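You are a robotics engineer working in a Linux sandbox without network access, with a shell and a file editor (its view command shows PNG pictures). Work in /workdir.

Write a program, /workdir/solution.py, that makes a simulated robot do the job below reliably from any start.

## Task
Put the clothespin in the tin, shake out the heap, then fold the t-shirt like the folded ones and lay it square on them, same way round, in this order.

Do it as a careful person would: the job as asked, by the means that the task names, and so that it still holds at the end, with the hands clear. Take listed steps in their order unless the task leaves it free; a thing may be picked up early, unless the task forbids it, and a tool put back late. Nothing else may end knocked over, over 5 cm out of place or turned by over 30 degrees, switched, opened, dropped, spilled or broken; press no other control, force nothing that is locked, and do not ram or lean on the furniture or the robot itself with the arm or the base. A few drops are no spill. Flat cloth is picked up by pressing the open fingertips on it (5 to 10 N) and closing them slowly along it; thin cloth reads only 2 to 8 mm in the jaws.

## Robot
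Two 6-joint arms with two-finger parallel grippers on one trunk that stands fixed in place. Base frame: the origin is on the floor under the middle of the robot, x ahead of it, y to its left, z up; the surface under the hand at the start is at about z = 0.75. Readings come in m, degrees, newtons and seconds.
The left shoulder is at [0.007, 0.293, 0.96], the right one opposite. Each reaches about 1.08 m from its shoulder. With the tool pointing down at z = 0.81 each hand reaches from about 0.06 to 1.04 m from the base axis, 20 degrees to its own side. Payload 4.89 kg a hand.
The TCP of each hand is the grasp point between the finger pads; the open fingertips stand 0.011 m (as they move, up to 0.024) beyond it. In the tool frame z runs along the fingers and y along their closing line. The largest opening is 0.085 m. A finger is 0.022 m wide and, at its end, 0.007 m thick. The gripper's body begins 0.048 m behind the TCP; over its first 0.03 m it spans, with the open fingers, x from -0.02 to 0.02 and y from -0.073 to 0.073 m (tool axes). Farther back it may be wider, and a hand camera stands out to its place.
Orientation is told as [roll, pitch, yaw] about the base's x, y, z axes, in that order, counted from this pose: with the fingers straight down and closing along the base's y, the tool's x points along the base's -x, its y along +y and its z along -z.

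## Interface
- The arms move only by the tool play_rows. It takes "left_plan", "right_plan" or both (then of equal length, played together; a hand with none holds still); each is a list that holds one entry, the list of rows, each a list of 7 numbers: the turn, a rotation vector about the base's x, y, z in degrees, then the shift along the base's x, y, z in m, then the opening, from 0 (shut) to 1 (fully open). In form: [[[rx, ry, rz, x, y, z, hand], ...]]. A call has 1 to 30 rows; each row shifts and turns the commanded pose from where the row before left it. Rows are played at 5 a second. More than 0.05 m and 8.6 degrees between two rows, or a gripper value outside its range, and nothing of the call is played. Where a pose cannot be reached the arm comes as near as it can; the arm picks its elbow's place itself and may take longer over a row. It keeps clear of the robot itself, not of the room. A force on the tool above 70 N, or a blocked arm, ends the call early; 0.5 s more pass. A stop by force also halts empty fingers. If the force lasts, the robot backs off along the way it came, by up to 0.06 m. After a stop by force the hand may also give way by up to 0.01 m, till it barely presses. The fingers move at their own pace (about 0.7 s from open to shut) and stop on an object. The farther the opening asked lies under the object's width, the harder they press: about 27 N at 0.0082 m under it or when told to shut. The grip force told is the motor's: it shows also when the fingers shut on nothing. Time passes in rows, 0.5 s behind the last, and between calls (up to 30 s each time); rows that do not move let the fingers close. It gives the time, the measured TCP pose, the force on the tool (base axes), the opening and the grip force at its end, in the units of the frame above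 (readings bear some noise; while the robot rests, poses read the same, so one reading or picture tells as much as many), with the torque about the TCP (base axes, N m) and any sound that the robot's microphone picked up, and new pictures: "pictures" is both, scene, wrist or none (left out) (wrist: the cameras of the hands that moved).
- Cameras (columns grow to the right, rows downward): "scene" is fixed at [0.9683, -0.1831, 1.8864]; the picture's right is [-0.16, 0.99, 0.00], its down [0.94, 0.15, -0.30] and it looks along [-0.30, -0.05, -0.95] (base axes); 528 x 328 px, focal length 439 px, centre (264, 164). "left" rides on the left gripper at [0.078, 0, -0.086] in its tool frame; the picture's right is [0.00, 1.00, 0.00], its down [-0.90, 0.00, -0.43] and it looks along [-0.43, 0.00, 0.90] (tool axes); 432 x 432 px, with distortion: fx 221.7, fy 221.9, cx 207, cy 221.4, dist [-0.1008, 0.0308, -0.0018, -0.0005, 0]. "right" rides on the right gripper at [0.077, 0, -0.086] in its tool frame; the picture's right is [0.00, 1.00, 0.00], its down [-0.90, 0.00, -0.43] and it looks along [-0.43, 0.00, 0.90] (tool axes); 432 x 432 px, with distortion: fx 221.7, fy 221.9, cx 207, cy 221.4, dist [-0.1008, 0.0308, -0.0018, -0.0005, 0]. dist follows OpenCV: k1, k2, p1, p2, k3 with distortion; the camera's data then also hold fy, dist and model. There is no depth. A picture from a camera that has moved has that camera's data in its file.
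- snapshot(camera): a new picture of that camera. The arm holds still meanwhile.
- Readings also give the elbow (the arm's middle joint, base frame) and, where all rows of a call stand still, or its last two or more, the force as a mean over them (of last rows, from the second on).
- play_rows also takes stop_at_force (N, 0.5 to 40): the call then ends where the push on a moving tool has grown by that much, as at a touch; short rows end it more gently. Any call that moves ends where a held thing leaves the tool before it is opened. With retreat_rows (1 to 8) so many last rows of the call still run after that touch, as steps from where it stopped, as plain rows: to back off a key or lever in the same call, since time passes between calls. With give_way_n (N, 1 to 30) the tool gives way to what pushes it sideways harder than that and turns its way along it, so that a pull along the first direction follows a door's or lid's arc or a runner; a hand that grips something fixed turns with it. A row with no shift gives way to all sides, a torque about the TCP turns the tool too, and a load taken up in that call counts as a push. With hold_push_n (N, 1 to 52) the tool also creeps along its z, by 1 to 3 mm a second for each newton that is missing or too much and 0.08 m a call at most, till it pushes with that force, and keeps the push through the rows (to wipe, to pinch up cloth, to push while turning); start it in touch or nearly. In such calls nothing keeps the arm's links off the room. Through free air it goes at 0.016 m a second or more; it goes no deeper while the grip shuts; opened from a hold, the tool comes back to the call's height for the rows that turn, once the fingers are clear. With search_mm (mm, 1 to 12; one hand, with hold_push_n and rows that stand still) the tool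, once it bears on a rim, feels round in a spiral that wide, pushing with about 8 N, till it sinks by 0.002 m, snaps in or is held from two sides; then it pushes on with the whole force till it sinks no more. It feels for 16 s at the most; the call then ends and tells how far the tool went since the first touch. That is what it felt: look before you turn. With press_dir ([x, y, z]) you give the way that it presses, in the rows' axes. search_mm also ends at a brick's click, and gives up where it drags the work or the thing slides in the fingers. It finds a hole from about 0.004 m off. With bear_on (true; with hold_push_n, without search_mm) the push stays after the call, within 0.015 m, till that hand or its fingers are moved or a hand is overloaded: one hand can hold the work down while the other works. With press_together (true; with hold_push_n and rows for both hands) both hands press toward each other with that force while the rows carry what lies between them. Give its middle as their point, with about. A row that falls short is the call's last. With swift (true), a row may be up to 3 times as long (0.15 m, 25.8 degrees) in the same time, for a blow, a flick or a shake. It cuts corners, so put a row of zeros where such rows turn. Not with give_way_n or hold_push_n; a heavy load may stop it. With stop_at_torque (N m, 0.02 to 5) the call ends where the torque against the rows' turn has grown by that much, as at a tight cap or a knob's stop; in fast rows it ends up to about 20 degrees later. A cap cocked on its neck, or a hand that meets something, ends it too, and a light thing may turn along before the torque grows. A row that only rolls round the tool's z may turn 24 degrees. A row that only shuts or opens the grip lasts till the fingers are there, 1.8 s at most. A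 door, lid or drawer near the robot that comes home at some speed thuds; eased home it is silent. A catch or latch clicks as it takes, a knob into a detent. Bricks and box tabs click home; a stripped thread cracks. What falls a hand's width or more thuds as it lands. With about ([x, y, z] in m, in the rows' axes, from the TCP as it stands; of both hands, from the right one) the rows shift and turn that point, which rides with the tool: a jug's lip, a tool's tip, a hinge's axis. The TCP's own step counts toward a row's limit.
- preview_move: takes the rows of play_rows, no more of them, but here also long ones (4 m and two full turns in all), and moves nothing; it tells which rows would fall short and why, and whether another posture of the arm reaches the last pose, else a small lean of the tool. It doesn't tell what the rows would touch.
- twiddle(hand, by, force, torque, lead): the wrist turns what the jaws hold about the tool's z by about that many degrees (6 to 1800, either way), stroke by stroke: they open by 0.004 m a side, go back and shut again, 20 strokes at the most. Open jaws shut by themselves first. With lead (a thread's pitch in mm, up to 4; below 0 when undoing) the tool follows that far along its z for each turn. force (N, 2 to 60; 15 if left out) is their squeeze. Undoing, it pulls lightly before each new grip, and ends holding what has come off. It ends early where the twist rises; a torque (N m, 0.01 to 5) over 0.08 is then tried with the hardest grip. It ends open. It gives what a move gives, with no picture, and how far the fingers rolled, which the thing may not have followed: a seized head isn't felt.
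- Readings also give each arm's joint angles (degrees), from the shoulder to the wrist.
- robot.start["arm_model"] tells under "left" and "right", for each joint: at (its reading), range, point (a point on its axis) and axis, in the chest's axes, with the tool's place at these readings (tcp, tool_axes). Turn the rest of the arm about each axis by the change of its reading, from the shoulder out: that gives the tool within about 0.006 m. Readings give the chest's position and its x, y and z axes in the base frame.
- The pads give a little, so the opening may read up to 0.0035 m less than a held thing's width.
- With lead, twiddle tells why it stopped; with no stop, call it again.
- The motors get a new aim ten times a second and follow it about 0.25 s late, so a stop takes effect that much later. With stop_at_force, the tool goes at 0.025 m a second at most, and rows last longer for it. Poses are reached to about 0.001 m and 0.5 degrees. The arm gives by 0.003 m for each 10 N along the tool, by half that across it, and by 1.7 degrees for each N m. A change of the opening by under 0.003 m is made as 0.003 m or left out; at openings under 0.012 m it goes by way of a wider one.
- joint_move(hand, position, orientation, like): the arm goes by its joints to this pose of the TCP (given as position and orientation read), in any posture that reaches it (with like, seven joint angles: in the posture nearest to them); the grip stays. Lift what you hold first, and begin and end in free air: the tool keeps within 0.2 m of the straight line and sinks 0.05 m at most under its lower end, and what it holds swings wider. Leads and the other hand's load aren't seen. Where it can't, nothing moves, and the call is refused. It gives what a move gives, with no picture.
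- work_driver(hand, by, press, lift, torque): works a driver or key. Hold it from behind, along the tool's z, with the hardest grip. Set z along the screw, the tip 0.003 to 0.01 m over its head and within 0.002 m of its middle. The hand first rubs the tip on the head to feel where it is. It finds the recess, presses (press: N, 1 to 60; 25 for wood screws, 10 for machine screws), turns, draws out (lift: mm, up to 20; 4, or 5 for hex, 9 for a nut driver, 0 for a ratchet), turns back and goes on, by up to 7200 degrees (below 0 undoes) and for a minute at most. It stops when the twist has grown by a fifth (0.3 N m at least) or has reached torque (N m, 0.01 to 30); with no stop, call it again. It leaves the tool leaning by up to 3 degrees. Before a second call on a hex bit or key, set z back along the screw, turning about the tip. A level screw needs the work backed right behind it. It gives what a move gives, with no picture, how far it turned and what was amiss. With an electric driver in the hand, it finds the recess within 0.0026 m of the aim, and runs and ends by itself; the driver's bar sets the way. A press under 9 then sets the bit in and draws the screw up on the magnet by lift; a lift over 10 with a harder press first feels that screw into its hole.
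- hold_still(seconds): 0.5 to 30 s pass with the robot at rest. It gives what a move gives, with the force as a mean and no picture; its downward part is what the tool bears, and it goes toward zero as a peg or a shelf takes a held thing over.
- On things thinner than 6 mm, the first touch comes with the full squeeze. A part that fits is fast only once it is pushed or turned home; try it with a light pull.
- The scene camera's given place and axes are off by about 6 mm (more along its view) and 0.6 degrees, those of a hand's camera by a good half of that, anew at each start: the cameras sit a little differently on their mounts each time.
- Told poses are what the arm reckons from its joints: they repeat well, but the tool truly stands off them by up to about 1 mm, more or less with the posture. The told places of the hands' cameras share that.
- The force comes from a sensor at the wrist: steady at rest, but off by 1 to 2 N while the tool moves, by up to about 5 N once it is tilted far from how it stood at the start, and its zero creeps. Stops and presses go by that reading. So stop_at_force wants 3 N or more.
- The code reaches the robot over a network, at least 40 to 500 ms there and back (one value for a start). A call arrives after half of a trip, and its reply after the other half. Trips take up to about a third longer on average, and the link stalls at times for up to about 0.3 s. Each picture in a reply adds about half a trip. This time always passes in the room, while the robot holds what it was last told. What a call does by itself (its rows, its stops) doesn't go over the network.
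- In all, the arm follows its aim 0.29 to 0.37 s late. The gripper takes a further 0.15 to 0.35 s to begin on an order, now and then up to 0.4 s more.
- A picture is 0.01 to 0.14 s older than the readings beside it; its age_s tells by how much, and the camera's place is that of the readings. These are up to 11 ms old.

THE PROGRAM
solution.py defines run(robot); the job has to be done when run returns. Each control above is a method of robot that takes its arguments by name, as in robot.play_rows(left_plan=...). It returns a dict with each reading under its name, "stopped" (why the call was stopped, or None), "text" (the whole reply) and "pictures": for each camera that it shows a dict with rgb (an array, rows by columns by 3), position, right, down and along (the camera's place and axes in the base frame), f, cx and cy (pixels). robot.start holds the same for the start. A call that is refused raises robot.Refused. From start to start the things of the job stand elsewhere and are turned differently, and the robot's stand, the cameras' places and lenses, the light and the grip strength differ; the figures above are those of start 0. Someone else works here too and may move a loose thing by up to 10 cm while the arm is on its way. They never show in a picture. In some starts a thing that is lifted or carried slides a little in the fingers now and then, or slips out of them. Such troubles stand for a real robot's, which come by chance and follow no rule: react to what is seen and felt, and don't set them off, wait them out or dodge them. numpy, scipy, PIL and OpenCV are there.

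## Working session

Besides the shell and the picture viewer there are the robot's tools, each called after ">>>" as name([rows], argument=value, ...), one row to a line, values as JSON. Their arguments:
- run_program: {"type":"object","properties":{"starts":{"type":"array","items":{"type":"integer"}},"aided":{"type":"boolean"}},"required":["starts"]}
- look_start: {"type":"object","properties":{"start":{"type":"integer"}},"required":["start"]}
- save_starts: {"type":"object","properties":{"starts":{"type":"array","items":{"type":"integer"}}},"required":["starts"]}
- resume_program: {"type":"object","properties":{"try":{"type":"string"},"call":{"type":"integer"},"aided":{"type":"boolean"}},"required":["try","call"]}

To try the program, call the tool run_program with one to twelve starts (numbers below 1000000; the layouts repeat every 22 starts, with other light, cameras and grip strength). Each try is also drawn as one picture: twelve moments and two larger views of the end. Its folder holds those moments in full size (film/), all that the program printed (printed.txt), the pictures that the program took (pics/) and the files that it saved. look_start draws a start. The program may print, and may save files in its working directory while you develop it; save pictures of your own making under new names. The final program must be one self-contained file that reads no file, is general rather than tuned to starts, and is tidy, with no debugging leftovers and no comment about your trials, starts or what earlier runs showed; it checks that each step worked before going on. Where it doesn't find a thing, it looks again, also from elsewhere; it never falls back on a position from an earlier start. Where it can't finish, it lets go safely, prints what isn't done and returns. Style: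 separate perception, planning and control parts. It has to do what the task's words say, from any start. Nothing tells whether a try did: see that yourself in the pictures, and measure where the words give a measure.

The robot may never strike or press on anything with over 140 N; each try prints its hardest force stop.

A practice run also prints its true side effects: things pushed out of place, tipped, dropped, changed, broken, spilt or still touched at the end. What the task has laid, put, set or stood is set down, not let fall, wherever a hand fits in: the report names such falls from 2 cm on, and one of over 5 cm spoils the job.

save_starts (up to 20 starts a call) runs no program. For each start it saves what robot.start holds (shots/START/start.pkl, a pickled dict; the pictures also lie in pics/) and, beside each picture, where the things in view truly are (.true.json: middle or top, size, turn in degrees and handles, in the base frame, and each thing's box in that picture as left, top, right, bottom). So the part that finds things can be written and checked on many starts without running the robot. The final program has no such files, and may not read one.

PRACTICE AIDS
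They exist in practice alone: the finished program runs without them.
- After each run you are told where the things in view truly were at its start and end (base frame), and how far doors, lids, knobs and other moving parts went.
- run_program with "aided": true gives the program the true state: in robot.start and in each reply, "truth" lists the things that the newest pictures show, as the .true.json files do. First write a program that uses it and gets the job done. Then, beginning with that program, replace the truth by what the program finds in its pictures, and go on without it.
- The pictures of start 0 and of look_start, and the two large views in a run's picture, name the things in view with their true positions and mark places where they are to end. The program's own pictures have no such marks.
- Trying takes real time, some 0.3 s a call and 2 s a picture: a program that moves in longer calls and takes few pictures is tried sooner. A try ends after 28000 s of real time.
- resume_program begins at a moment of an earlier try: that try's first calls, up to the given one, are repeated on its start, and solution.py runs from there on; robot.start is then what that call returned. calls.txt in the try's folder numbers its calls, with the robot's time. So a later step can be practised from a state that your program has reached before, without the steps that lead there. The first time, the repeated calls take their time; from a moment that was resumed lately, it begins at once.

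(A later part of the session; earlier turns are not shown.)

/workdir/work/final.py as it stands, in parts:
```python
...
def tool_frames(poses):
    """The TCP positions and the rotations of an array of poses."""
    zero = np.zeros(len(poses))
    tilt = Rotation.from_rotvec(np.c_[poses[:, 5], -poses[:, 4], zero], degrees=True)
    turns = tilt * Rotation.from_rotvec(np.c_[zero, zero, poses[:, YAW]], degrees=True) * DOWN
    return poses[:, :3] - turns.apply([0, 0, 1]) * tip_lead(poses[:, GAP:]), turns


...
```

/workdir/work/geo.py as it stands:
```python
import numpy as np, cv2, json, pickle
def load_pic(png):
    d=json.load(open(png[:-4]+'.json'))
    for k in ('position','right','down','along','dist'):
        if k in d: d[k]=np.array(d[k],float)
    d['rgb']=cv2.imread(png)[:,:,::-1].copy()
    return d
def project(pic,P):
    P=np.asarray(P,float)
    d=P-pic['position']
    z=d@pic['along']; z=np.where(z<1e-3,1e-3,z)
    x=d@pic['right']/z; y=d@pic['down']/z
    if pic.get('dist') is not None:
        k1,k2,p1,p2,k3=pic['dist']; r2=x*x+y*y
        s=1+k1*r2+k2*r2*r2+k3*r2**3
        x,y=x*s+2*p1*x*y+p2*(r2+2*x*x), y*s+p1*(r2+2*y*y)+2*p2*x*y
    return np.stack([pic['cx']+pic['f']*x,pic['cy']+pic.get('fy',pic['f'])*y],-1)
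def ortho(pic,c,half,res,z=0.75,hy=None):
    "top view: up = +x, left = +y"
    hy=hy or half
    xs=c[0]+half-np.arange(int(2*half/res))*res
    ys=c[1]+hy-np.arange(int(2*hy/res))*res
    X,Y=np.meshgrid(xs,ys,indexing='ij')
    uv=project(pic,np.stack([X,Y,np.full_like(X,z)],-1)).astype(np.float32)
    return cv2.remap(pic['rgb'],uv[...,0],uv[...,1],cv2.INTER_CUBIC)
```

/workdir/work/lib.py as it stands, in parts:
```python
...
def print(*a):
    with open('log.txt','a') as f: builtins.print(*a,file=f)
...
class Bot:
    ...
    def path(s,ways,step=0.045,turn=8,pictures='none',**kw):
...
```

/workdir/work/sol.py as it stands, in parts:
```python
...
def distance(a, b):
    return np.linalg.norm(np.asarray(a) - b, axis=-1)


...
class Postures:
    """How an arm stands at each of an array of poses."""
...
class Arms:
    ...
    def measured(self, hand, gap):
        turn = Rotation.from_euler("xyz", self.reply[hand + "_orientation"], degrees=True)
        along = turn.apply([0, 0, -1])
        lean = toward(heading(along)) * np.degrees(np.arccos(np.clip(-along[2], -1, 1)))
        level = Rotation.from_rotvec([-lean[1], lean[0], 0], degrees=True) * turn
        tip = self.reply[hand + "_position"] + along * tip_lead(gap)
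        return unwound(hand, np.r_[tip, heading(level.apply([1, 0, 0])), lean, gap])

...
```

```bash
cd /workdir; cat runs/068_start341/printed.txt | tail -30; tail -60 runs/068_start341/log.txt | cut -c1-330
```

```text
#219 preview w0.5 left hand would fall short: row 11 (row 11: the arm would meet the other arm; short by 0.013 m and 0.0 degrees; another posture of the arm reaches the last pose)
#220 preview w0.5 left hand would fall short: row 12 (row 12: the arm would meet the other arm; short by 0.014 m and 0.0 degrees; another posture of the arm reaches the last pose)
#221 preview w0.8 left hand would fall short: row 20 (row 20: the arm would meet the other arm; short by 0.014 m and 0.0 degrees; another posture of the arm reaches the last pose)
#222 preview w0.7 left hand would fall short: row 15, 16 (row 15: the arm would meet the other arm; short by 0.03 m and 1.0 degrees; another posture of the arm reaches the last pose)
#223 preview w1.1 left hand would fall short: row 19 (row 19: the arm would meet the other arm; short by 0.009 m and 0.0 degrees; another posture of the arm reaches the last pose)
#224 preview w1.3 left hand would fall short: row 20 (row 20: the arm would meet the other arm; short by 0.01 m and 0.0 degrees; another posture of the arm reaches the last pose)
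#225 preview w1.2 left hand would fall short: row 22 (row 22: the arm would meet the other arm; short by 0.008 m and 0.0 degrees; another posture of the arm reaches the last pose)
#226 preview w0.9 left hand would fall short: row 20, 21 (row 20: the arm would meet the other arm; short by 0.033 m and 0.0 degrees; another posture of the arm reaches the last pose)
#227 preview w1.1 left hand would fall short: row 22 (row 22: the arm would meet the other arm; short by 0.007 m and 0.0 degrees; another posture of the arm reaches the last pose)
#228 preview w0.9 left hand would fall short: row 23 (row 23: the arm would meet the other arm; short by 0.007 m and 0.0 degrees; another posture of the arm reaches the last pose)
#229 preview w0.6 left hand would fall short: row 12 (row 12: the arm would meet the other arm; short by 0.013 m and 0.0 degrees; another posture of the arm reaches the last pose)
#230 preview w0.8 left hand would fall short: row 25 (row 25: the arm would meet the other arm; short by 0.007 m and 0.0 degrees; another posture of the arm reaches the last pose)
#231 288.0 w1 n1 go_home<travel<pinch L [0.52, 0.4, 1.05] [0, 0, 0] F[-0.5, -0.1, 0.3] o0.0853 R [0.52, -0.4, 1.051] [0, 0, 0] F[-0.1, 0.2, 0.5] o0.0853 
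#232 joint_move {'hand': 'left', 'position': [0.52, 0.4, 1.05], 'orientation': [0, 0, 0], 'like': [4.3, -5.4, 0.0, 98.4, 93.1, 90.0, 4.2]} go_home<travel<pinch<move_cloth
#233 joint_move {'hand': 'right', 'position': [0.52, -0.4, 1.05], 'orientation': [0, 0, 0], 'like': [12.0, 3.2, 0.0, 97.6, 100.9, 90.0, 12.1]} go_home<travel<pinch<move_cloth
  * trouble: the hands cannot get there
#234 292.0 w1 n3 let_go<fold L [0.52, 0.4, 1.062] [0, 0, 0] F[-0.5, -0.2, 0.6] o0.0404 R [0.52, -0.4, 1.062] [0, 0, 0] F[0.1, 0.5, 0.6] o0.0400 
#235 preview w0.4 every row is in reach
#236 294.8 w3 n6 travel<look<look L [0.52, 0.427, 1.06] [0, 0, 0] F[-0.5, -0.3, 0.0] o0.0853 R [0.816, -0.158, 1.191] [5, -5, 0] F[0.1, 0.0, 0.2] o0.0853 
#237 snapshot {'camera': 'right'} view<look<look<locate
  * bulge 0.10079126062937346
#238 preview w2.6 every row is in reach
#239 preview w0.8 every row is in reach
#240 300.5 w5 n9 travel<pinch<move_cloth L [0.923, 0.086, 0.854] [0, -10, 8] F[-0.1, -0.1, 0.5] o0.0440 R [0.638, 0.003, 0.852] [0, 0, 7] F[0.6, 0.4, 0.9] o0.0448 
#241 snapshot {'camera': 'right'} view<pinch<move_cloth
#242 snapshot {'camera': 'left'} view<pinch<move_cloth
#243 303.6 w9 n4 pinch<move_cloth<fold_side L [0.923, 0.086, 0.776] [0, -10, 7] F[-0.8, -0.1, 6.4] o0.0444 R [0.639, 0.004, 0.774] [0, 0, 7] F[-1.3, -0.2, 8.6] o0.0452 
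#244 305.9 w20 n3 draw<pinch<move_cloth L [0.925, 0.065, 0.779] [0, -10, 7] F[-0.5, 1.1, 5.3] o0.0036 R [0.641, -0.018, 0.777] [0, 0, 7] F[-0.3, 1.1, 5.3] o0.0032 
#245 309.1 w33 n11 lay<move_cloth<fold_side L [0.938, -0.097, 0.786] [-10, -30, 10] F[-0.9, 0.1, 2.0] o0.0032 R [0.652, -0.104, 0.786] [30, 0, 7] F[0.9, 0.6, 0.5] o0.0032 
#246 311.4 w15 n6 draw<lay<move_cloth L [0.939, -0.108, 0.884] [-16, -33, 12] F[-0.9, 0.3, 1.2] o0.0312 R [0.656, -0.134, 0.886] [30, 0, 7] F[0.8, 0.2, -0.1] o0.0312 
#247 preview w2.0 every row is in reach
#248 315.0 w3 n9 travel<look<look L [0.52, 0.427, 1.06] [0, 0, 0] F[-0.8, -0.7, 0.1] o0.0848 R [0.816, -0.158, 1.191] [5, -5, 0] F[0.4, -0.4, 0.2] o0.0853 
#249 snapshot {'camera': 'right'} view<look<look<locate
  * bulge -0.0037450172097497347
#250 preview w1.1 every row is in reach
#251 317.5 w1 n1 travel<look<look L [0.52, 0.39, 1.06] [0, 0, 0] F[-1.0, -0.1, 0.0] o0.0848 R [0.817, -0.193, 1.192] [4, -5, 0] F[0.5, 0.7, 0.7] o0.0853 
#252 snapshot {'camera': 'right'} view<look<look<locate
  * bulge 0.09863770162570465
#253 preview w1.5 every row is in reach
#254 preview w0.7 every row is in reach
#255 325.1 w5 n22 travel<pinch<move_cloth L [0.675, -0.287, 0.854] [2, 11, -172] F[-0.7, 0.0, 1.0] o0.0440 R [0.962, -0.303, 0.854] [0, -10, 7] F[0.4, 0.1, 0.7] o0.0440 
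#256 snapshot {'camera': 'left'} view<pinch<move_cloth
#257 snapshot {'camera': 'right'} view<pinch<move_cloth
#258 328.1 w7 n4 pinch<move_cloth<fold_side L [0.675, -0.287, 0.775] [0, 10, -172] F[-1.4, 0.1, 5.1] o0.0440 R [0.962, -0.302, 0.777] [0, -10, 8] F[0.0, -0.5, 7.4] o0.0444 
#259 330.4 w24 n3 draw<pinch<move_cloth L [0.671, -0.266, 0.778] [0, 10, -173] F[-0.9, -0.9, 4.1] o0.0027 R [0.959, -0.281, 0.779] [0, -10, 8] F[0.2, -1.2, 6.2] o0.0040 
#260 333.6 w37 n11 lay<move_cloth<fold_side L [0.667, -0.197, 0.786] [30, 0, -172] F[-1.3, 0.6, 0.3] o0.0027 R [0.938, -0.119, 0.787] [-24, -10, 10] F[0.3, -0.3, 1.1] o0.0040 
#261 335.9 w17 n6 draw<lay<move_cloth L [0.664, -0.168, 0.885] [30, 0, -173] F[-1.2, 0.4, 0.2] o0.0308 R [0.936, -0.108, 0.886] [-23, -11, 10] F[0.4, 0.0, 0.3] o0.0312 
#262 preview w2.3 every row is in reach
#263 340.8 w9 n17 travel<look<look L [0.519, 0.389, 1.061] [0, 0, 0] F[-0.9, -0.2, 0.0] o0.0853 R [0.817, -0.192, 1.192] [4, -5, 0] F[0.6, 0.0, -0.3] o0.0853 
#264 snapshot {'camera': 'right'} view<look<look<locate
  * bulge -0.0009048215095022738
#265 preview w0.5 every row is in reach
#266 343.2 w1 n1 travel<look<look L [0.52, 0.425, 1.061] [0, 0, 0] F[-0.9, -0.5, 0.4] o0.0853 R [0.815, -0.162, 1.192] [4, -5, 0] F[0.4, 0.0, 0.8] o0.0853 
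#267 snapshot {'camera': 'right'} view<look<look<locate
  * strip Box(centre=array([ 0.842, -0.126]), angle=np.float64(7.932754993403582), length=np.float64(0.42538187990518467), width=np.float64(0.18262501317295057)) 0.9885644954131457
#268 preview w1.9 every row is in reach
#269 preview w0.6 every row is in reach
#270 348.9 w3 n9 travel<pinch<move_cloth L [1.015, -0.008, 0.854] [0, -42, -37] F[-1.1, 0.6, 1.2] o0.0440 R [1.034, -0.194, 0.855] [0, 35, -128] F[1.2, -0.5, -0.3] o0.0440 
  * CAPPED
END Sat Dec 26 06:12:56 2026 wall 965
```

```bash
cd /workdir; grep -n "preview\|\*" runs/068_start341/log.txt | cut -c1-250 | sed -n 30,100p
```

```text
106:#93 preview w1.1 every row is in reach
109:  * bulge 0.10060303737070236
110:#96 preview w1.2 every row is in reach
111:#97 preview w1.0 left hand would fall short: row 10, 11, 12 (row 10: the arm would meet the other arm; short by 0.004 m and 0.0 degrees; another posture of the arm reaches the last pose)
112:#98 preview w0.8 left hand would fall short: row 16, 17 (row 16: the arm would meet the other arm; short by 0.034 m and 0.0 degrees; another posture of the arm reaches the last pose)
113:#99 preview w0.5 left hand would fall short: row 17, 18 (row 17: the arm would meet the other arm; short by 0.036 m and 0.0 degrees; another posture of the arm reaches the last pose)
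114:#100 preview w1.2 left hand would fall short: row 11, 12, 13 (row 11: the arm would meet the other arm; short by 0.005 m and 0.0 degrees; another posture of the arm reaches the last pose)
115:#101 preview w0.7 left hand would fall short: row 25, 26 (row 25: the arm would meet the other arm; short by 0.036 m and 0.0 degrees; another posture of the arm reaches the last pose)
116:#102 preview w0.6 left hand would fall short: row 10, 11, 12, 13 (row 10: the arm would meet the other arm; short by 0.004 m and 0.0 degrees; another posture of the arm reaches the last pose)
117:#103 preview w0.7 left hand would fall short: row 16, 17 (row 16: the arm would meet the other arm; short by 0.034 m and 0.0 degrees; another posture of the arm reaches the last pose)
118:#104 preview w0.6 left hand would fall short: row 17, 18 (row 17: the arm would meet the other arm; short by 0.036 m and 0.0 degrees; another posture of the arm reaches the last pose)
119:#105 preview w0.6 left hand would fall short: row 11, 12, 13 (row 11: the arm would meet the other arm; short by 0.005 m and 0.0 degrees; another posture of the arm reaches the last pose)
120:#106 preview w0.9 left hand would fall short: row 25, 26 (row 25: the arm would meet the other arm; short by 0.036 m and 0.0 degrees; another posture of the arm reaches the last pose)
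121:#107 preview w1.0 left hand would fall short: row 16, 17, 18 (row 16: the arm would meet the other arm; short by 0.034 m and 0.0 degrees; another posture of the arm reaches the last pose)
122:#108 preview w0.6 left hand would fall short: row 17, 18 (row 17: the arm would meet the other arm; short by 0.034 m and 0.0 degrees; another posture of the arm reaches the last pose)
126:#112 preview w0.9 left hand would fall short: row 14, 15, 16 (row 14: the arm would meet the other arm; short by 0.006 m and 0.0 degrees; another posture of the arm reaches the last pose)
127:#113 preview w1.0 left hand would fall short: row 20, 21 (row 20: the arm would meet the other arm; short by 0.037 m and 0.0 degrees; another posture of the arm reaches the last pose)
128:#114 preview w0.8 left hand would fall short: row 21, 22 (row 21: the arm would meet the other arm; short by 0.039 m and 0.0 degrees; another posture of the arm reaches the last pose)
129:#115 preview w0.8 left hand would fall short: row 15, 16, 17 (row 15: the arm would meet the other arm; short by 0.006 m and 0.0 degrees; another posture of the arm reaches the last pose)
130:#116 preview w1.0 left hand would fall short: row 29, 30 (row 29: the arm would meet the other arm; short by 0.037 m and 0.0 degrees; another posture of the arm reaches the last pose)
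131:#117 preview w0.8 left hand would fall short: row 14, 15, 16, 17 (row 14: the arm would meet the other arm; short by 0.006 m and 0.0 degrees; another posture of the arm reaches the last pose)
132:#118 preview w0.8 left hand would fall short: row 20, 21 (row 20: the arm would meet the other arm; short by 0.037 m and 0.0 degrees; another posture of the arm reaches the last pose)
133:#119 preview w0.9 left hand would fall short: row 21, 22 (row 21: the arm would meet the other arm; short by 0.039 m and 0.0 degrees; another posture of the arm reaches the last pose)
134:#120 preview w0.6 left hand would fall short: row 15, 16, 17 (row 15: the arm would meet the other arm; short by 0.006 m and 0.0 degrees; another posture of the arm reaches the last pose)
135:#121 preview w0.6 left hand would fall short: row 29, 30 (row 29: the arm would meet the other arm; short by 0.037 m and 0.0 degrees; another posture of the arm reaches the last pose)
136:#122 preview w1.1 left hand would fall short: row 20, 21, 22 (row 20: the arm would meet the other arm; short by 0.037 m and 0.0 degrees; another posture of the arm reaches the last pose)
137:#123 preview w0.6 left hand would fall short: row 21, 22 (row 21: the arm would meet the other arm; short by 0.037 m and 0.0 degrees; another posture of the arm reaches the last pose)
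141:#127 preview w0.7 left hand would fall short: row 14, 15, 16 (row 14: the arm would meet the other arm; short by 0.006 m and 0.0 degrees; another posture of the arm reaches the last pose)
142:#128 preview w2.2 left hand would fall short: row 20, 21 (row 20: the arm would meet the other arm; short by 0.037 m and 0.0 degrees; another posture of the arm reaches the last pose)
143:#129 preview w1.3 left hand would fall short: row 21, 22 (row 21: the arm would meet the other arm; short by 0.039 m and 0.0 degrees; another posture of the arm reaches the last pose)
144:#130 preview w1.7 left hand would fall short: row 15, 16, 17 (row 15: the arm would meet the other arm; short by 0.006 m and 0.0 degrees; another posture of the arm reaches the last pose)
145:#131 preview w2.0 left hand would fall short: row 29, 30 (row 29: the arm would meet the other arm; short by 0.037 m and 0.0 degrees; another posture of the arm reaches the last pose)
146:#132 preview w0.8 left hand would fall short: row 14, 15, 16, 17 (row 14: the arm would meet the other arm; short by 0.006 m and 0.0 degrees; another posture of the arm reaches the last pose)
147:#133 preview w1.0 left hand would fall short: row 20, 21 (row 20: the arm would meet the other arm; short by 0.037 m and 0.0 degrees; another posture of the arm reaches the last pose)
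148:#134 preview w0.7 left hand would fall short: row 21, 22 (row 21: the arm would meet the other arm; short by 0.039 m and 0.0 degrees; another posture of the arm reaches the last pose)
149:#135 preview w0.8 left hand would fall short: row 15, 16, 17 (row 15: the arm would meet the other arm; short by 0.006 m and 0.0 degrees; another posture of the arm reaches the last pose)
150:#136 preview w0.8 left hand would fall short: row 29, 30 (row 29: the arm would meet the other arm; short by 0.037 m and 0.0 degrees; another posture of the arm reaches the last pose)
151:#137 preview w1.7 left hand would fall short: row 20, 21, 22 (row 20: the arm would meet the other arm; short by 0.037 m and 0.0 degrees; another posture of the arm reaches the last pose)
152:#138 preview w1.0 left hand would fall short: row 21, 22 (row 21: the arm would meet the other arm; short by 0.037 m and 0.0 degrees; another posture of the arm reaches the last pose)
156:  * trouble: the hands cannot get there
158:#143 preview w0.7 every row is in reach
161:  * bulge 0.10118613546666841
162:#146 preview w2.1 every row is in reach
163:#147 preview w0.9 left hand would fall short: row 11, 12 (row 11: the arm would meet the other arm; short by 0.03 m and 0.0 degrees; another posture of the arm reaches the last pose)
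164:#148 preview w0.7 left hand would fall short: row 16, 17 (row 16: the arm would meet the other arm; short by 0.033 m and 0.0 degrees; another posture of the arm reaches the last pose)
165:#149 preview w0.6 left hand would fall short: row 17, 18 (row 17: the arm would meet the other arm; short by 0.035 m and 0.0 degrees; another posture of the arm reaches the last pose)
166:#150 preview w0.5 left hand would fall short: row 12, 13 (row 12: the arm would meet the other arm; short by 0.029 m and 0.0 degrees; another posture of the arm reaches the last pose)
167:#151 preview w0.9 left hand would fall short: row 25, 26 (row 25: the arm would meet the other arm; short by 0.033 m and 0.0 degrees; another posture of the arm reaches the last pose)
168:#152 preview w0.8 left hand would fall short: row 11, 12, 13 (row 11: the arm would meet the other arm; short by 0.03 m and 0.0 degrees; another posture of the arm reaches the last pose)
169:#153 preview w0.9 left hand would fall short: row 16, 17 (row 16: the arm would meet the other arm; short by 0.033 m and 0.0 degrees; another posture of the arm reaches the last pose)
170:#154 preview w1.4 left hand would fall short: row 17, 18 (row 17: the arm would meet the other arm; short by 0.035 m and 0.0 degrees; another posture of the arm reaches the last pose)
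171:#155 preview w0.6 left hand would fall short: row 12, 13 (row 12: the arm would meet the other arm; short by 0.029 m and 0.0 degrees; another posture of the arm reaches the last pose)
172:#156 preview w0.8 left hand would fall short: row 25, 26 (row 25: the arm would meet the other arm; short by 0.033 m and 0.0 degrees; another posture of the arm reaches the last pose)
173:#157 preview w0.9 left hand would fall short: row 16, 17, 18 (row 16: the arm would meet the other arm; short by 0.033 m and 0.0 degrees; another posture of the arm reaches the last pose)
174:#158 preview w0.5 left hand would fall short: row 17, 18 (row 17: the arm would meet the other arm; short by 0.033 m and 0.0 degrees; another posture of the arm reaches the last pose)
178:#162 preview w1.4 left hand would fall short: row 15, 16 (row 15: the arm would meet the other arm; short by 0.03 m and 1.0 degrees; another posture of the arm reaches the last pose)
179:#163 preview w1.6 left hand would fall short: row 20, 21 (row 20: the arm would meet the other arm; short by 0.034 m and 0.0 degrees; another posture of the arm reaches the last pose)
180:#164 preview w0.7 left hand would fall short: row 21, 22 (row 21: the arm would meet the other arm; short by 0.036 m and 0.0 degrees; another posture of the arm reaches the last pose)
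181:#165 preview w0.6 left hand would fall short: row 16, 17 (row 16: the arm would meet the other arm; short by 0.03 m and 1.0 degrees; another posture of the arm reaches the last pose)
182:#166 preview w0.9 every row is in reach
186:#169 preview w0.6 left hand would fall short: row 1 (row 1: the arm would meet the other arm; short by 0.082 m and 0.0 degrees; another posture of the arm reaches the last pose)
187:#170 preview w0.5 left hand would fall short: row 1, 2 (row 1: the arm would meet the other arm; short by 0.082 m and 0.0 degrees; another posture of the arm reaches the last pose)
188:#171 preview w0.6 left hand would fall short: row 6, 7, 8 (row 6: the arm would meet the other arm; short by 0.021 m and 0.0 degrees; another posture of the arm reaches the last pose)
189:#172 preview w0.6 left hand would fall short: row 8, 9 (row 8: the arm would meet the other arm; short by 0.043 m and 0.0 degrees; another posture of the arm reaches the last pose)
190:#173 preview w0.8 left hand would fall short: row 12, 13 (row 12: the arm would meet the other arm; short by 0.03 m and 1.0 degrees; another posture of the arm reaches the last pose)
191:#174 preview w1.1 left hand would fall short: row 24, 25 (row 24: the arm would meet the other arm; short by 0.035 m and 0.0 degrees; another posture of the arm reaches the last pose)
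192:#175 preview w0.4 left hand would fall short: row 2 (row 2: the arm would meet the other arm; short by 0.08 m and 0.0 degrees; another posture of the arm reaches the last pose)
193:#176 preview w0.4 left hand would fall short: row 1, 2, 3 (row 1: the arm would meet the other arm; short by 0.082 m and 0.0 degrees; another posture of the arm reaches the last pose)
194:#177 preview w0.5 left hand would fall short: row 7, 8, 9 (row 7: the arm would meet the other arm; short by 0.021 m and 0.0 degrees; another posture of the arm reaches the last pose)
195:#178 preview w0.5 left hand would fall short: row 9, 10 (row 9: the arm would meet the other arm; short by 0.043 m and 0.0 degrees; another posture of the arm reaches the last pose)
196:#179 preview w0.8 left hand would fall short: row 13, 14 (row 13: the arm would meet the other arm; short by 0.03 m and 1.0 degrees; another posture of the arm reaches the last pose)
```

```bash
cd /workdir; grep -h "fall short" runs/06[3-8]*/log.txt | grep -o "(row [0-9]*: [a-z ']*" | sed 's/row [0-9]*://' | sort | uniq -c; for d in runs/06[38]*/; do echo $d $(grep -c "fall short" $d/log.txt) $(grep -c joint_move $d/log.txt) $(grep -c '^#' $d/log.txt); done; cat work/fp.py; cat work/t311b.py
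```

```text
    121 ( the arm would meet the other arm
    116 ( the arm would meet the robot's body
runs/063_start308/ 0 0 166
runs/063_start309/ 0 0 205
runs/063_start310/ 0 0 166
runs/063_start313/ 0 0 158
runs/063_start325/ 0 0 172
runs/063_start326/ 0 0 171
runs/063_start328/ 1 0 177
runs/063_start329/ 0 0 153
runs/068_start330/ 0 0 166
runs/068_start333/ 32 0 201
runs/068_start334/ 4 0 197
runs/068_start337/ 0 0 152
runs/068_start339/ 0 0 166
runs/068_start340/ 0 0 166
runs/068_start341/ 101 22 270
runs/068_start342/ 0 0 183
runs/068_start344/ 0 0 172
runs/068_start350/ 0 0 179
runs/068_start355/ 48 0 226
runs/068_start356/ 6 0 160
"fp.py runs: floorplan as the program saw it"
import sys,glob,re; sys.path.insert(0,'/workdir/work')
from geo import *; from montage import montage; import sol
from sol import *
def load(a):
    d=glob.glob('/workdir/runs/'+a+'*')[0]; lines=open(d+'/log.txt').read().split('\n')
    snaps=[i for i,l in enumerate(lines) if 'snapshot' in l and l.startswith('#')]
    fs=[f for f in sorted(glob.glob(d+'/pics/*.png')) if '/000_' not in f][-len(snaps):]
    ip=[i for i,l in enumerate(lines) if l.startswith('  * pile')][0]
    k0=max(j for j,s in enumerate(snaps) if s<ip); k1=max(j for j,s in enumerate(snaps) if 'survey' in lines[s])
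    vs=[View(load_pic(f),0.085) for f in fs[k0:k1+1]]
    pc=np.array([float(x) for x in re.search(r'\[(.*?)\]',lines[ip]).group(1).split(',')])
    for v in vs[::-1][2:]:
        p=find_shirt(v,v.middle(),0.5)
        if p is not None: break
    c=p.mean(0)+0.45*(pc-p.mean(0))
    return Floorplan(vs,c),vs,c,p,pc
if __name__=='__main__':
    ims=[];lab=[]
    for a in sys.argv[1:]:
        f,vs,c,p,pc=load(a)
        im=np.dstack([(255*(1-f.crowding)).astype(np.uint8)]*3).copy()
        for i,site in enumerate(itertools.islice(choose_sites(f,FLAT_OUTLINE,FLAT_SPOTS,0),1)):
            P=np.array([site.at(*q) for q in FLAT_OUTLINE+[(s,-v) for s,v in FLAT_OUTLINE[::-1]]]); print(a,site)
            cv2.polylines(im,[np.round((P-f.xy[0,0])/f.step)[:,::-1].astype(np.int32)],True,(0,0,255))
        ims.append(cv2.resize(im[::-1,::-1],(300,300),interpolation=cv2.INTER_NEAREST)); lab.append(a[-3:])
    cv2.imwrite('/workdir/work/o.png',montage(ims,min(5,len(ims)),1,lab))
def bynum(a,nums,c):
    d=glob.glob('/workdir/runs/'+a+'*')[0]
    vs=[View(load_pic(glob.glob(d+'/pics/%03d_*.png'%n)[0]),0.085) for n in nums]
    return Floorplan(vs,np.array(c))
import sys,glob,time; sys.path.insert(0,'/workdir/work')
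import sol; from sol import *
np.set_printoptions(suppress=True,precision=3,linewidth=200)
def n(pile,turn=0,room=0.008):
    P=list(itertools.islice(plan_stacking(pile,0.04,pile._replace(angle=pile.angle+turn),0.04,room),12))
    return '%3.0f'%min(max(distance(m.carry[:,LEAN],0).max() for m in p.values()) for p in P) if P else '  .'
for ang in (8,14,20):
  print('angle',ang,' y:',np.arange(-0.28,0.1,0.04))
  for x in (0.325,0.337,0.35,0.36,0.38):
    print(x,*[n(Box(np.array([x,y]),ang,0.231,0.193)) for y in np.arange(-0.28,0.1,0.04)])
```

```bash
cd /workdir; sed -n 104,112p runs/068_start341/log.txt | cut -c1-300; sed -n 180,186p runs/068_start341/log.txt | cut -c1-300;  sed -n 198,215p runs/068_start341/log.txt | cut -c1-300; echo; grep -n "fall short\|\*" runs/068_start355/log.txt | cut -c1-220 | awk 'NR<14 || NR%6==0'; echo;  grep -n "fall short\|\*" runs/068_start333/log.txt | cut -c1-220 | awk 'NR<14 || NR%6==0'
```

```text
  * trouble: the hands cannot get there
#92 172.1 w3 n3 let_go<fold L [0.52, 0.4, 1.062] [0, 0, 0] F[-0.3, 0.0, 0.2] o0.0400 R [0.52, -0.4, 1.062] [0, 0, 0] F[0.2, -0.1, 0.7] o0.0404 
#93 preview w1.1 every row is in reach
#94 174.8 w4 n6 travel<look<look L [0.52, 0.427, 1.06] [0, 0, 0] F[-0.1, -0.2, 0.2] o0.0853 R [0.816, -0.158, 1.192] [5, -5, 0] F[-0.1, -0.7, 0.1] o0.0848 
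#95 snapshot {'camera': 'right'} view<look<look<locate
  * bulge 0.10060303737070236
#96 preview w1.2 every row is in reach
#97 preview w1.0 left hand would fall short: row 10, 11, 12 (row 10: the arm would meet the other arm; short by 0.004 m and 0.0 degrees; another posture of the arm reaches the last pose)
#98 preview w0.8 left hand would fall short: row 16, 17 (row 16: the arm would meet the other arm; short by 0.034 m and 0.0 degrees; another posture of the arm reaches the last pose)
#164 preview w0.7 left hand would fall short: row 21, 22 (row 21: the arm would meet the other arm; short by 0.036 m and 0.0 degrees; another posture of the arm reaches the last pose)
#165 preview w0.6 left hand would fall short: row 16, 17 (row 16: the arm would meet the other arm; short by 0.03 m and 1.0 degrees; another posture of the arm reaches the last pose)
#166 preview w0.9 every row is in reach
#167 238.6 w7 n30 travel<pinch<move_cloth L [0.632, 0.054, 0.931] [0, 0, 7] F[-0.5, 0.3, -0.1] o0.0464 R [0.912, 0.083, 0.854] [0, -20, 22] F[0.9, -0.3, 0.8] o0.0444 
#168 241.4 w2 n2 travel<pinch<move_cloth L [0.634, 0.038, 0.928] [0, 0, 7] F[-0.6, 0.1, 0.0] o0.0432 R [0.912, 0.083, 0.854] [0, -20, 22] F[1.0, -0.1, 0.7] o0.0444 
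      > left hand out of reach, approached as far as the arm can: row 1 (row 1: the arm would meet the other arm; short by 0.035 m and 0.0 degrees)
#169 preview w0.6 left hand would fall short: row 1 (row 1: the arm would meet the other arm; short by 0.082 m and 0.0 degrees; another posture of the arm reaches the last pose)
#181 248.5 w2 n2 go_home<travel<pinch L [0.634, 0.038, 0.928] [0, 0, 7] F[-0.5, 0.2, 0.3] o0.0432 R [0.91, 0.082, 0.92] [0, -20, 22] F[0.8, -0.6, 0.3] o0.0444 
#182 joint_move {'hand': 'left', 'position': [0.52, 0.4, 1.05], 'orientation': [0, 0, 0], 'like': [4.3, -5.4, 0.0, 98.4, 93.1, 90.0, 4.2]} go_home<travel<pinch<move_cloth
#183 joint_move {'hand': 'right', 'position': [0.52, -0.4, 1.05], 'orientation': [0, 0, 0], 'like': [12.0, 3.2, 0.0, 97.6, 100.9, 90.0, 12.1]} go_home<travel<pinch<move_cloth
  * trouble: the hands cannot get there
#184 255.6 w2 n3 let_go<fold L [0.52, 0.4, 1.051] [0, 0, 0] F[-1.0, 0.2, 0.1] o0.0404 R [0.52, -0.4, 1.051] [0, 0, 0] F[0.6, 0.1, 0.7] o0.0404 
#185 preview w1.1 every row is in reach
#186 259.1 w5 n6 travel<look<look L [0.52, 0.428, 1.06] [0, 0, 0] F[-0.8, -0.3, 0.2] o0.0853 R [0.816, -0.158, 1.191] [5, -5, 0] F[0.3, -0.5, 0.4] o0.0853 
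#187 snapshot {'camera': 'right'} view<look<look<locate
  * bulge 0.10043242187071874
#188 preview w2.1 every row is in reach
#189 preview w0.9 left hand would fall short: row 6 (row 6: the arm would meet the other arm; short by 0.008 m and 0.0 degrees; another posture of the arm reaches the last pose)
#190 preview w0.8 left hand would fall short: row 11 (row 11: the arm would meet the other arm; short by 0.01 m and 0.0 degrees; another posture of the arm reaches the last pose)
#191 preview w0.6 left hand would fall short: row 12 (row 12: the arm would meet the other arm; short by 0.01 m and 0.0 degrees; another posture of the arm reaches the last pose)
#192 preview w0.6 left hand would fall short: row 7 (row 7: the arm would meet the other arm; short by 0.009 m and 0.0 degrees; another posture of the arm reaches the last pose)
#193 preview w0.9 left hand would fall short: row 20 (row 20: the arm would meet the other arm; short by 0.012 m and 0.0 degrees; another posture of the arm reaches the last pose)
#194 preview w0.5 left hand would fall short: row 11, 12 (row 11: the arm would meet the other arm; short by 0.03 m and 0.0 degrees; another posture of the arm reaches the last pose)
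#195 preview w0.7 left hand would fall short: row 11 (row 11: the arm would meet the other arm; short by 0.008 m and 0.0 degrees; another posture of the arm reaches the last pose)
#196 preview w1.1 left hand would fall short: row 12 (row 12: the arm would meet the other arm; short by 0.007 m and 0.0 degrees; another posture of the arm reaches the last pose)

42:  * pile Box(centre=array([ 0.348, -0.375]), angle=np.float64(9.865795808900316), length=np.float64(0.22987662624451805), width=np.float64(0.19171023004205534)) 0.04230775231031125
58:  * area 0.029511 hem None
76:  * area 0.09038700000000001 hem Axes(origin=array([ 0.348, -0.016]), angle=356)
77:  * body Box(centre=array([ 0.473, -0.028]), angle=np.float64(354.73923556642234), length=np.float64(0.2705481860739689), width=np.float64(0.31963389712313617)) 1.0452219360849058 False
78:#71 preview w5.4 left hand would fall short: row 14 (row 14: the arm would meet the robot's body; short by 0.003 m and 0.0 degrees; another posture of the arm reaches the last pose)
79:#72 preview w1.0 left hand would fall short: row 14 (row 14: the arm would meet the robot's body; short by 0.003 m and 0.0 degrees; another posture of the arm reaches the last pose)
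80:#73 preview w1.0 left hand would fall short: row 14 (row 14: the arm would meet the robot's body; short by 0.003 m and 0.0 degrees; another posture of the arm reaches the last pose)
81:#74 preview w1.0 left hand would fall short: row 14 (row 14: the arm would meet the robot's body; short by 0.003 m and 0.0 degrees; another posture of the arm reaches the last pose)
82:#75 preview w0.9 left hand would fall short: row 14 (row 14: the arm would meet the robot's body; short by 0.003 m and 0.0 degrees; another posture of the arm reaches the last pose)
83:#76 preview w0.8 left hand would fall short: row 14 (row 14: the arm would meet the robot's body; short by 0.003 m and 0.0 degrees; another posture of the arm reaches the last pose)
84:#77 preview w0.7 left hand would fall short: row 14 (row 14: the arm would meet the robot's body; short by 0.003 m and 0.0 degrees; another posture of the arm reaches the last pose)
85:#78 preview w0.7 left hand would fall short: row 14 (row 14: the arm would meet the robot's body; short by 0.003 m and 0.0 degrees; another posture of the arm reaches the last pose)
86:#79 preview w1.3 left hand would fall short: row 14 (row 14: the arm would meet the robot's body; short by 0.003 m and 0.0 degrees; another posture of the arm reaches the last pose)
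91:#84 preview w0.8 left hand would fall short: row 14 (row 14: the arm would meet the robot's body; short by 0.003 m and 0.0 degrees; another posture of the arm reaches the last pose)
97:#90 preview w0.9 left hand would fall short: row 14 (row 14: the arm would meet the robot's body; short by 0.004 m and 0.0 degrees; another posture of the arm reaches the last pose)
103:#96 preview w0.6 left hand would fall short: row 14 (row 14: the arm would meet the robot's body; short by 0.004 m and 0.0 degrees; another posture of the arm reaches the last pose)
109:#102 preview w0.6 left hand would fall short: row 14 (row 14: the arm would meet the robot's body; short by 0.004 m and 0.0 degrees; another posture of the arm reaches the last pose)
115:#108 preview w0.6 left hand would fall short: row 15 (row 15: the arm would meet the robot's body; short by 0.042 m and 0.0 degrees; another posture of the arm reaches the last pose)
121:#114 preview w0.6 left hand would fall short: row 15 (row 15: the arm would meet the robot's body; short by 0.042 m and 0.0 degrees; another posture of the arm reaches the last pose)
147:  * body Box(centre=array([ 0.464, -0.011]), angle=np.float64(20.2035495230611), length=np.float64(0.4152734671177201), width=np.float64(0.3226916978980563)) 1.0312651797924044 False
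198:  * packet Box(centre=array([ 0.31 , -0.062]), angle=np.float64(-160.0126099113692), length=np.float64(0.23297938520861605), width=np.float64(0.17737439154372725)) 0.9894112238135138 0.004271503271256975 0.5973266040

30:  * pile Box(centre=array([ 0.348, -0.379]), angle=np.float64(9.865080761889885), length=np.float64(0.2279065105700625), width=np.float64(0.19007968731074082)) 0.04250868696420562
46:  * area 0.029439 hem None
67:  * area 0.09195300000000001 hem Axes(origin=array([ 0.345, -0.033]), angle=358)
68:  * body Box(centre=array([ 0.473, -0.036]), angle=np.float64(358.72690090403177), length=np.float64(0.27109962997200443), width=np.float64(0.32125726604732996)) 1.0558057403263696 False
69:#62 preview w4.4 left hand would fall short: row 14 (row 14: the arm would meet the robot's body; short by 0.005 m and 0.0 degrees; another posture of the arm reaches the last pose)
70:#63 preview w0.9 left hand would fall short: row 14 (row 14: the arm would meet the robot's body; short by 0.005 m and 0.0 degrees; another posture of the arm reaches the last pose)
71:#64 preview w0.8 left hand would fall short: row 14 (row 14: the arm would meet the robot's body; short by 0.005 m and 0.0 degrees; another posture of the arm reaches the last pose)
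72:#65 preview w0.8 left hand would fall short: row 14 (row 14: the arm would meet the robot's body; short by 0.005 m and 0.0 degrees; another posture of the arm reaches the last pose)
73:#66 preview w0.7 left hand would fall short: row 14 (row 14: the arm would meet the robot's body; short by 0.005 m and 0.0 degrees; another posture of the arm reaches the last pose)
74:#67 preview w0.7 left hand would fall short: row 14 (row 14: the arm would meet the robot's body; short by 0.005 m and 0.0 degrees; another posture of the arm reaches the last pose)
75:#68 preview w0.7 left hand would fall short: row 14 (row 14: the arm would meet the robot's body; short by 0.005 m and 0.0 degrees; another posture of the arm reaches the last pose)
76:#69 preview w0.7 left hand would fall short: row 14 (row 14: the arm would meet the robot's body; short by 0.005 m and 0.0 degrees; another posture of the arm reaches the last pose)
77:#70 preview w0.8 left hand would fall short: row 14 (row 14: the arm would meet the robot's body; short by 0.005 m and 0.0 degrees; another posture of the arm reaches the last pose)
82:#75 preview w0.9 left hand would fall short: row 14 (row 14: the arm would meet the robot's body; short by 0.005 m and 0.0 degrees; another posture of the arm reaches the last pose)
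88:#81 preview w0.6 left hand would fall short: row 14 (row 14: the arm would meet the robot's body; short by 0.004 m and 0.0 degrees; another posture of the arm reaches the last pose)
94:#87 preview w0.8 left hand would fall short: row 14 (row 14: the arm would meet the robot's body; short by 0.004 m and 0.0 degrees; another posture of the arm reaches the last pose)
100:#93 preview w0.5 left hand would fall short: row 14 (row 14: the arm would meet the robot's body; short by 0.004 m and 0.0 degrees; another posture of the arm reaches the last pose)
156:  * bulge 0.0011434711628238725
213:  * packet Box(centre=array([ 0.344, -0.196]), angle=np.float64(12.5295859655173), length=np.float64(0.2232215604119395), width=np.float64(0.18189815093399678)) 0.970850136302442 0.00351587696317978 0.364373296219475
```

```bash
cd /workdir; python3 work/contact.py 068_start341 068_start350; cat > work/t341.py <<'E'
import sys; sys.path.insert(0,'/workdir/work')
from sol import *
np.set_printoptions(suppress=True,precision=3,linewidth=200)
class A(Arms):
    def __init__(s): pass
def P(hand,p,o,g=0.044):
    a=A(); a.reply={hand+'_position':np.array(p),hand+'_orientation':o}; return a.measured(hand,g)
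def show(l,r):
    ps=[Postures('left',l[None]),Postures('right',r[None])]
    (A1,ra),(B1,rb)=ps[0].balls,ps[1].balls; D=distance(A1[0][:,None],B1[0][None])-ra[:,None]-rb
    for k in np.argsort(D.ravel())[:4]:
        ij=np.unravel_index(k,D.shape); print(tuple(map(int,ij)),'%.3f'%D[ij],A1[0][ij[0]],B1[0][ij[1]])
    print()
r=P('right',[0.912,0.083,0.854],[0,-20,22])
show(P('left',[0.634,0.038,0.928],[0,0,7]),r)
show(P('left',[0.639,0.004,0.854],[0,0,7]),r)
show(P('left',[0.639,0.004,0.774],[0,0,7]),P('right',[0.912,0.083,0.776],[0,-20,22]))
show(P('left',[0.923,0.086,0.854],[0,-10,8]),P('right',[0.638,0.003,0.852],[0,0,7]))
show(P('left',[0.675,-0.287,0.854],[2,11,-172]),P('right',[0.962,-0.303,0.854],[0,-10,7]))
E
python3 work/t341.py
```

```text
0.009 HIT (23, 26) 068 350 #143 draw<lay<move_cloth L [0.313, 0.332, 0.898] [2, 9, -75] F[-9.6, 4.0, 9.5] o0.0307 R [0.325, 0.218, 0.886] [21, -21, -33] F[9.0, -5.3, -10.1] o0.0295
0.009 HIT (23, 26) 068 350 #142 lay<move_cloth<fold_across L [0.324, 0.338, 0.794] [0, 10, -74] F[-3.4, 5.4, -1.7] o0.0020 R [0.355, 0.226, 0.792] [23, -20, -34] F[3.9, -6.8, 1.5] o0.0020
(30, 24) 0.022 [0.634 0.038 1.041] [0.749 0.016 1.048]
(30, 23) 0.022 [0.634 0.038 1.041] [0.749 0.016 1.048]
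(29, 24) 0.028 [0.634 0.038 1.084] [0.749 0.016 1.048]
(29, 23) 0.028 [0.634 0.038 1.084] [0.749 0.016 1.048]

(28, 24) 0.016 [0.639 0.004 1.053] [0.749 0.016 1.048]
(28, 23) 0.016 [0.639 0.004 1.053] [0.749 0.016 1.048]
(26, 24) 0.021 [0.639 0.004 1.096] [0.749 0.016 1.048]
(26, 23) 0.021 [0.639 0.004 1.096] [0.749 0.016 1.048]

(28, 23) 0.015 [0.639 0.004 0.973] [0.749 0.016 0.97 ]
(28, 24) 0.015 [0.639 0.004 0.973] [0.749 0.016 0.97 ]
(26, 23) 0.020 [0.639 0.004 1.016] [0.749 0.016 0.97 ]
(26, 24) 0.020 [0.639 0.004 1.016] [0.749 0.016 0.97 ]

(23, 26) 0.080 [0.786 0.104 1.077] [0.638 0.003 1.094]
(24, 26) 0.080 [0.786 0.104 1.077] [0.638 0.003 1.094]
(24, 27) 0.085 [0.786 0.104 1.077] [0.638 0.003 1.094]
(23, 27) 0.085 [0.786 0.104 1.077] [0.638 0.003 1.094]

(23, 12) 0.012 [ 0.556 -0.218  1.077] [ 0.439 -0.296  1.159]
(24, 12) 0.012 [ 0.556 -0.218  1.077] [ 0.439 -0.296  1.159]
(25, 12) 0.026 [ 0.592 -0.252  1.084] [ 0.439 -0.296  1.159]
(24, 11) 0.043 [ 0.556 -0.218  1.077] [ 0.386 -0.294  1.131]
```

```bash
cd /workdir; grep -n "#13[6-9] \|#14[0-4] " runs/068_start350/log.txt | cut -c1-260; cat >> work/t341.py <<'E'
print('-----')
def hands(l,r):
    ps=[Postures('left',l[None]),Postures('right',r[None])]
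    (A1,ra),(B1,rb)=ps[0].balls,ps[1].balls; D=(distance(A1[0][:,None],B1[0][None])-ra[:,None]-rb)[27:,27:]
    for k in np.argsort(D.ravel())[:4]:
        ij=np.array(np.unravel_index(k,D.shape)); print(tuple(map(int,ij+27)),'%.3f'%D[tuple(ij)],A1[0][ij[0]+27],B1[0][ij[1]+27])
    for n,(p,q) in zip('LR',((l,r),(r,l))):
        t,R=tool_frames(p[None]); t2,R2=tool_frames(q[None]); cam=t2[0]+R2.apply(CAMERA)[0]
        print('other camera in',n,'tool frame',R.inv().apply(cam-t[0])[0])
    print()
hands(P('left',[0.313,0.332,0.898],[2,9,-75],0.03),P('right',[0.325,0.218,0.886],[21,-21,-33],0.03))
hands(P('left',[0.324,0.338,0.794],[0,10,-74],0.002),P('right',[0.355,0.226,0.792],[23,-20,-34],0.002))
E
python3 work/t341.py | sed -n '/-----/,$p'; ls runs/068_start350/film
```

```text
153:#136 preview w0.5 every row is in reach
154:#137 222.7 w3 n9 travel<pinch<move_cloth L [0.787, 0.471, 0.854] [0, 0, -74] F[-0.6, 0.0, -0.1] o0.0435 R [0.8, 0.326, 0.855] [0, 48, -119] F[0.6, -3.2, 0.4] o0.0440 
155:#138 snapshot {'camera': 'left'} view<pinch<move_cloth
156:#139 snapshot {'camera': 'right'} view<pinch<move_cloth
157:#140 224.7 w7 n4 pinch<move_cloth<fold_across L [0.788, 0.471, 0.776] [0, 0, -74] F[-0.4, 0.0, 5.9] o0.0440 R [0.802, 0.325, 0.776] [0, 48, -119] F[0.8, -3.4, 3.9] o0.0445 
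158:#141 226.7 w17 n3 draw<pinch<move_cloth L [0.766, 0.465, 0.778] [0, 0, -74] F[-0.3, 0.7, 6.5] o0.0020 R [0.782, 0.335, 0.778] [0, 48, -120] F[1.8, -4.6, 4.3] o0.0025 
159:#142 231.5 w45 n20 lay<move_cloth<fold_across L [0.324, 0.338, 0.794] [0, 10, -74] F[-3.4, 5.4, -1.7] o0.0020 R [0.355, 0.226, 0.792] [23, -20, -34] F[3.9, -6.8, 1.5] o0.0020 
160:#143 233.5 w18 n6 draw<lay<move_cloth L [0.313, 0.332, 0.898] [2, 9, -75] F[-9.6, 4.0, 9.5] o0.0307 R [0.325, 0.218, 0.886] [21, -21, -33] F[9.0, -5.3, -10.1] o0.0295 
161:#144 preview w2.2 every row is in reach
-----
(31, 34) 0.011 [0.313 0.321 0.967] [0.322 0.247 0.934]
(31, 31) 0.025 [0.313 0.321 0.967] [0.292 0.21  0.947]
(30, 30) 0.030 [0.314 0.314 1.01 ] [0.271 0.205 0.985]
(30, 34) 0.031 [0.314 0.314 1.01 ] [0.322 0.247 0.934]
other camera in L tool frame [-0.052 -0.107 -0.047]
other camera in R tool frame [ 0.074  0.173 -0.089]

(31, 34) 0.010 [0.327 0.326 0.863] [0.352 0.254 0.841]
(31, 31) 0.021 [0.327 0.326 0.863] [0.321 0.216 0.853]
(30, 34) 0.024 [0.329 0.319 0.905] [0.352 0.254 0.841]
(33, 32) 0.024 [0.287 0.32  0.833] [0.251 0.251 0.849]
other camera in L tool frame [-0.052 -0.091 -0.056]
other camera in R tool frame [ 0.093  0.161 -0.084]

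00_0s.png
01_18s.png
02_29s.png
03_47s.png
04_65s.png
05_88s.png
06_99s.png
07_151s.png
08_183s.png
09_217s.png
10_245s.png
11_287s.png
```

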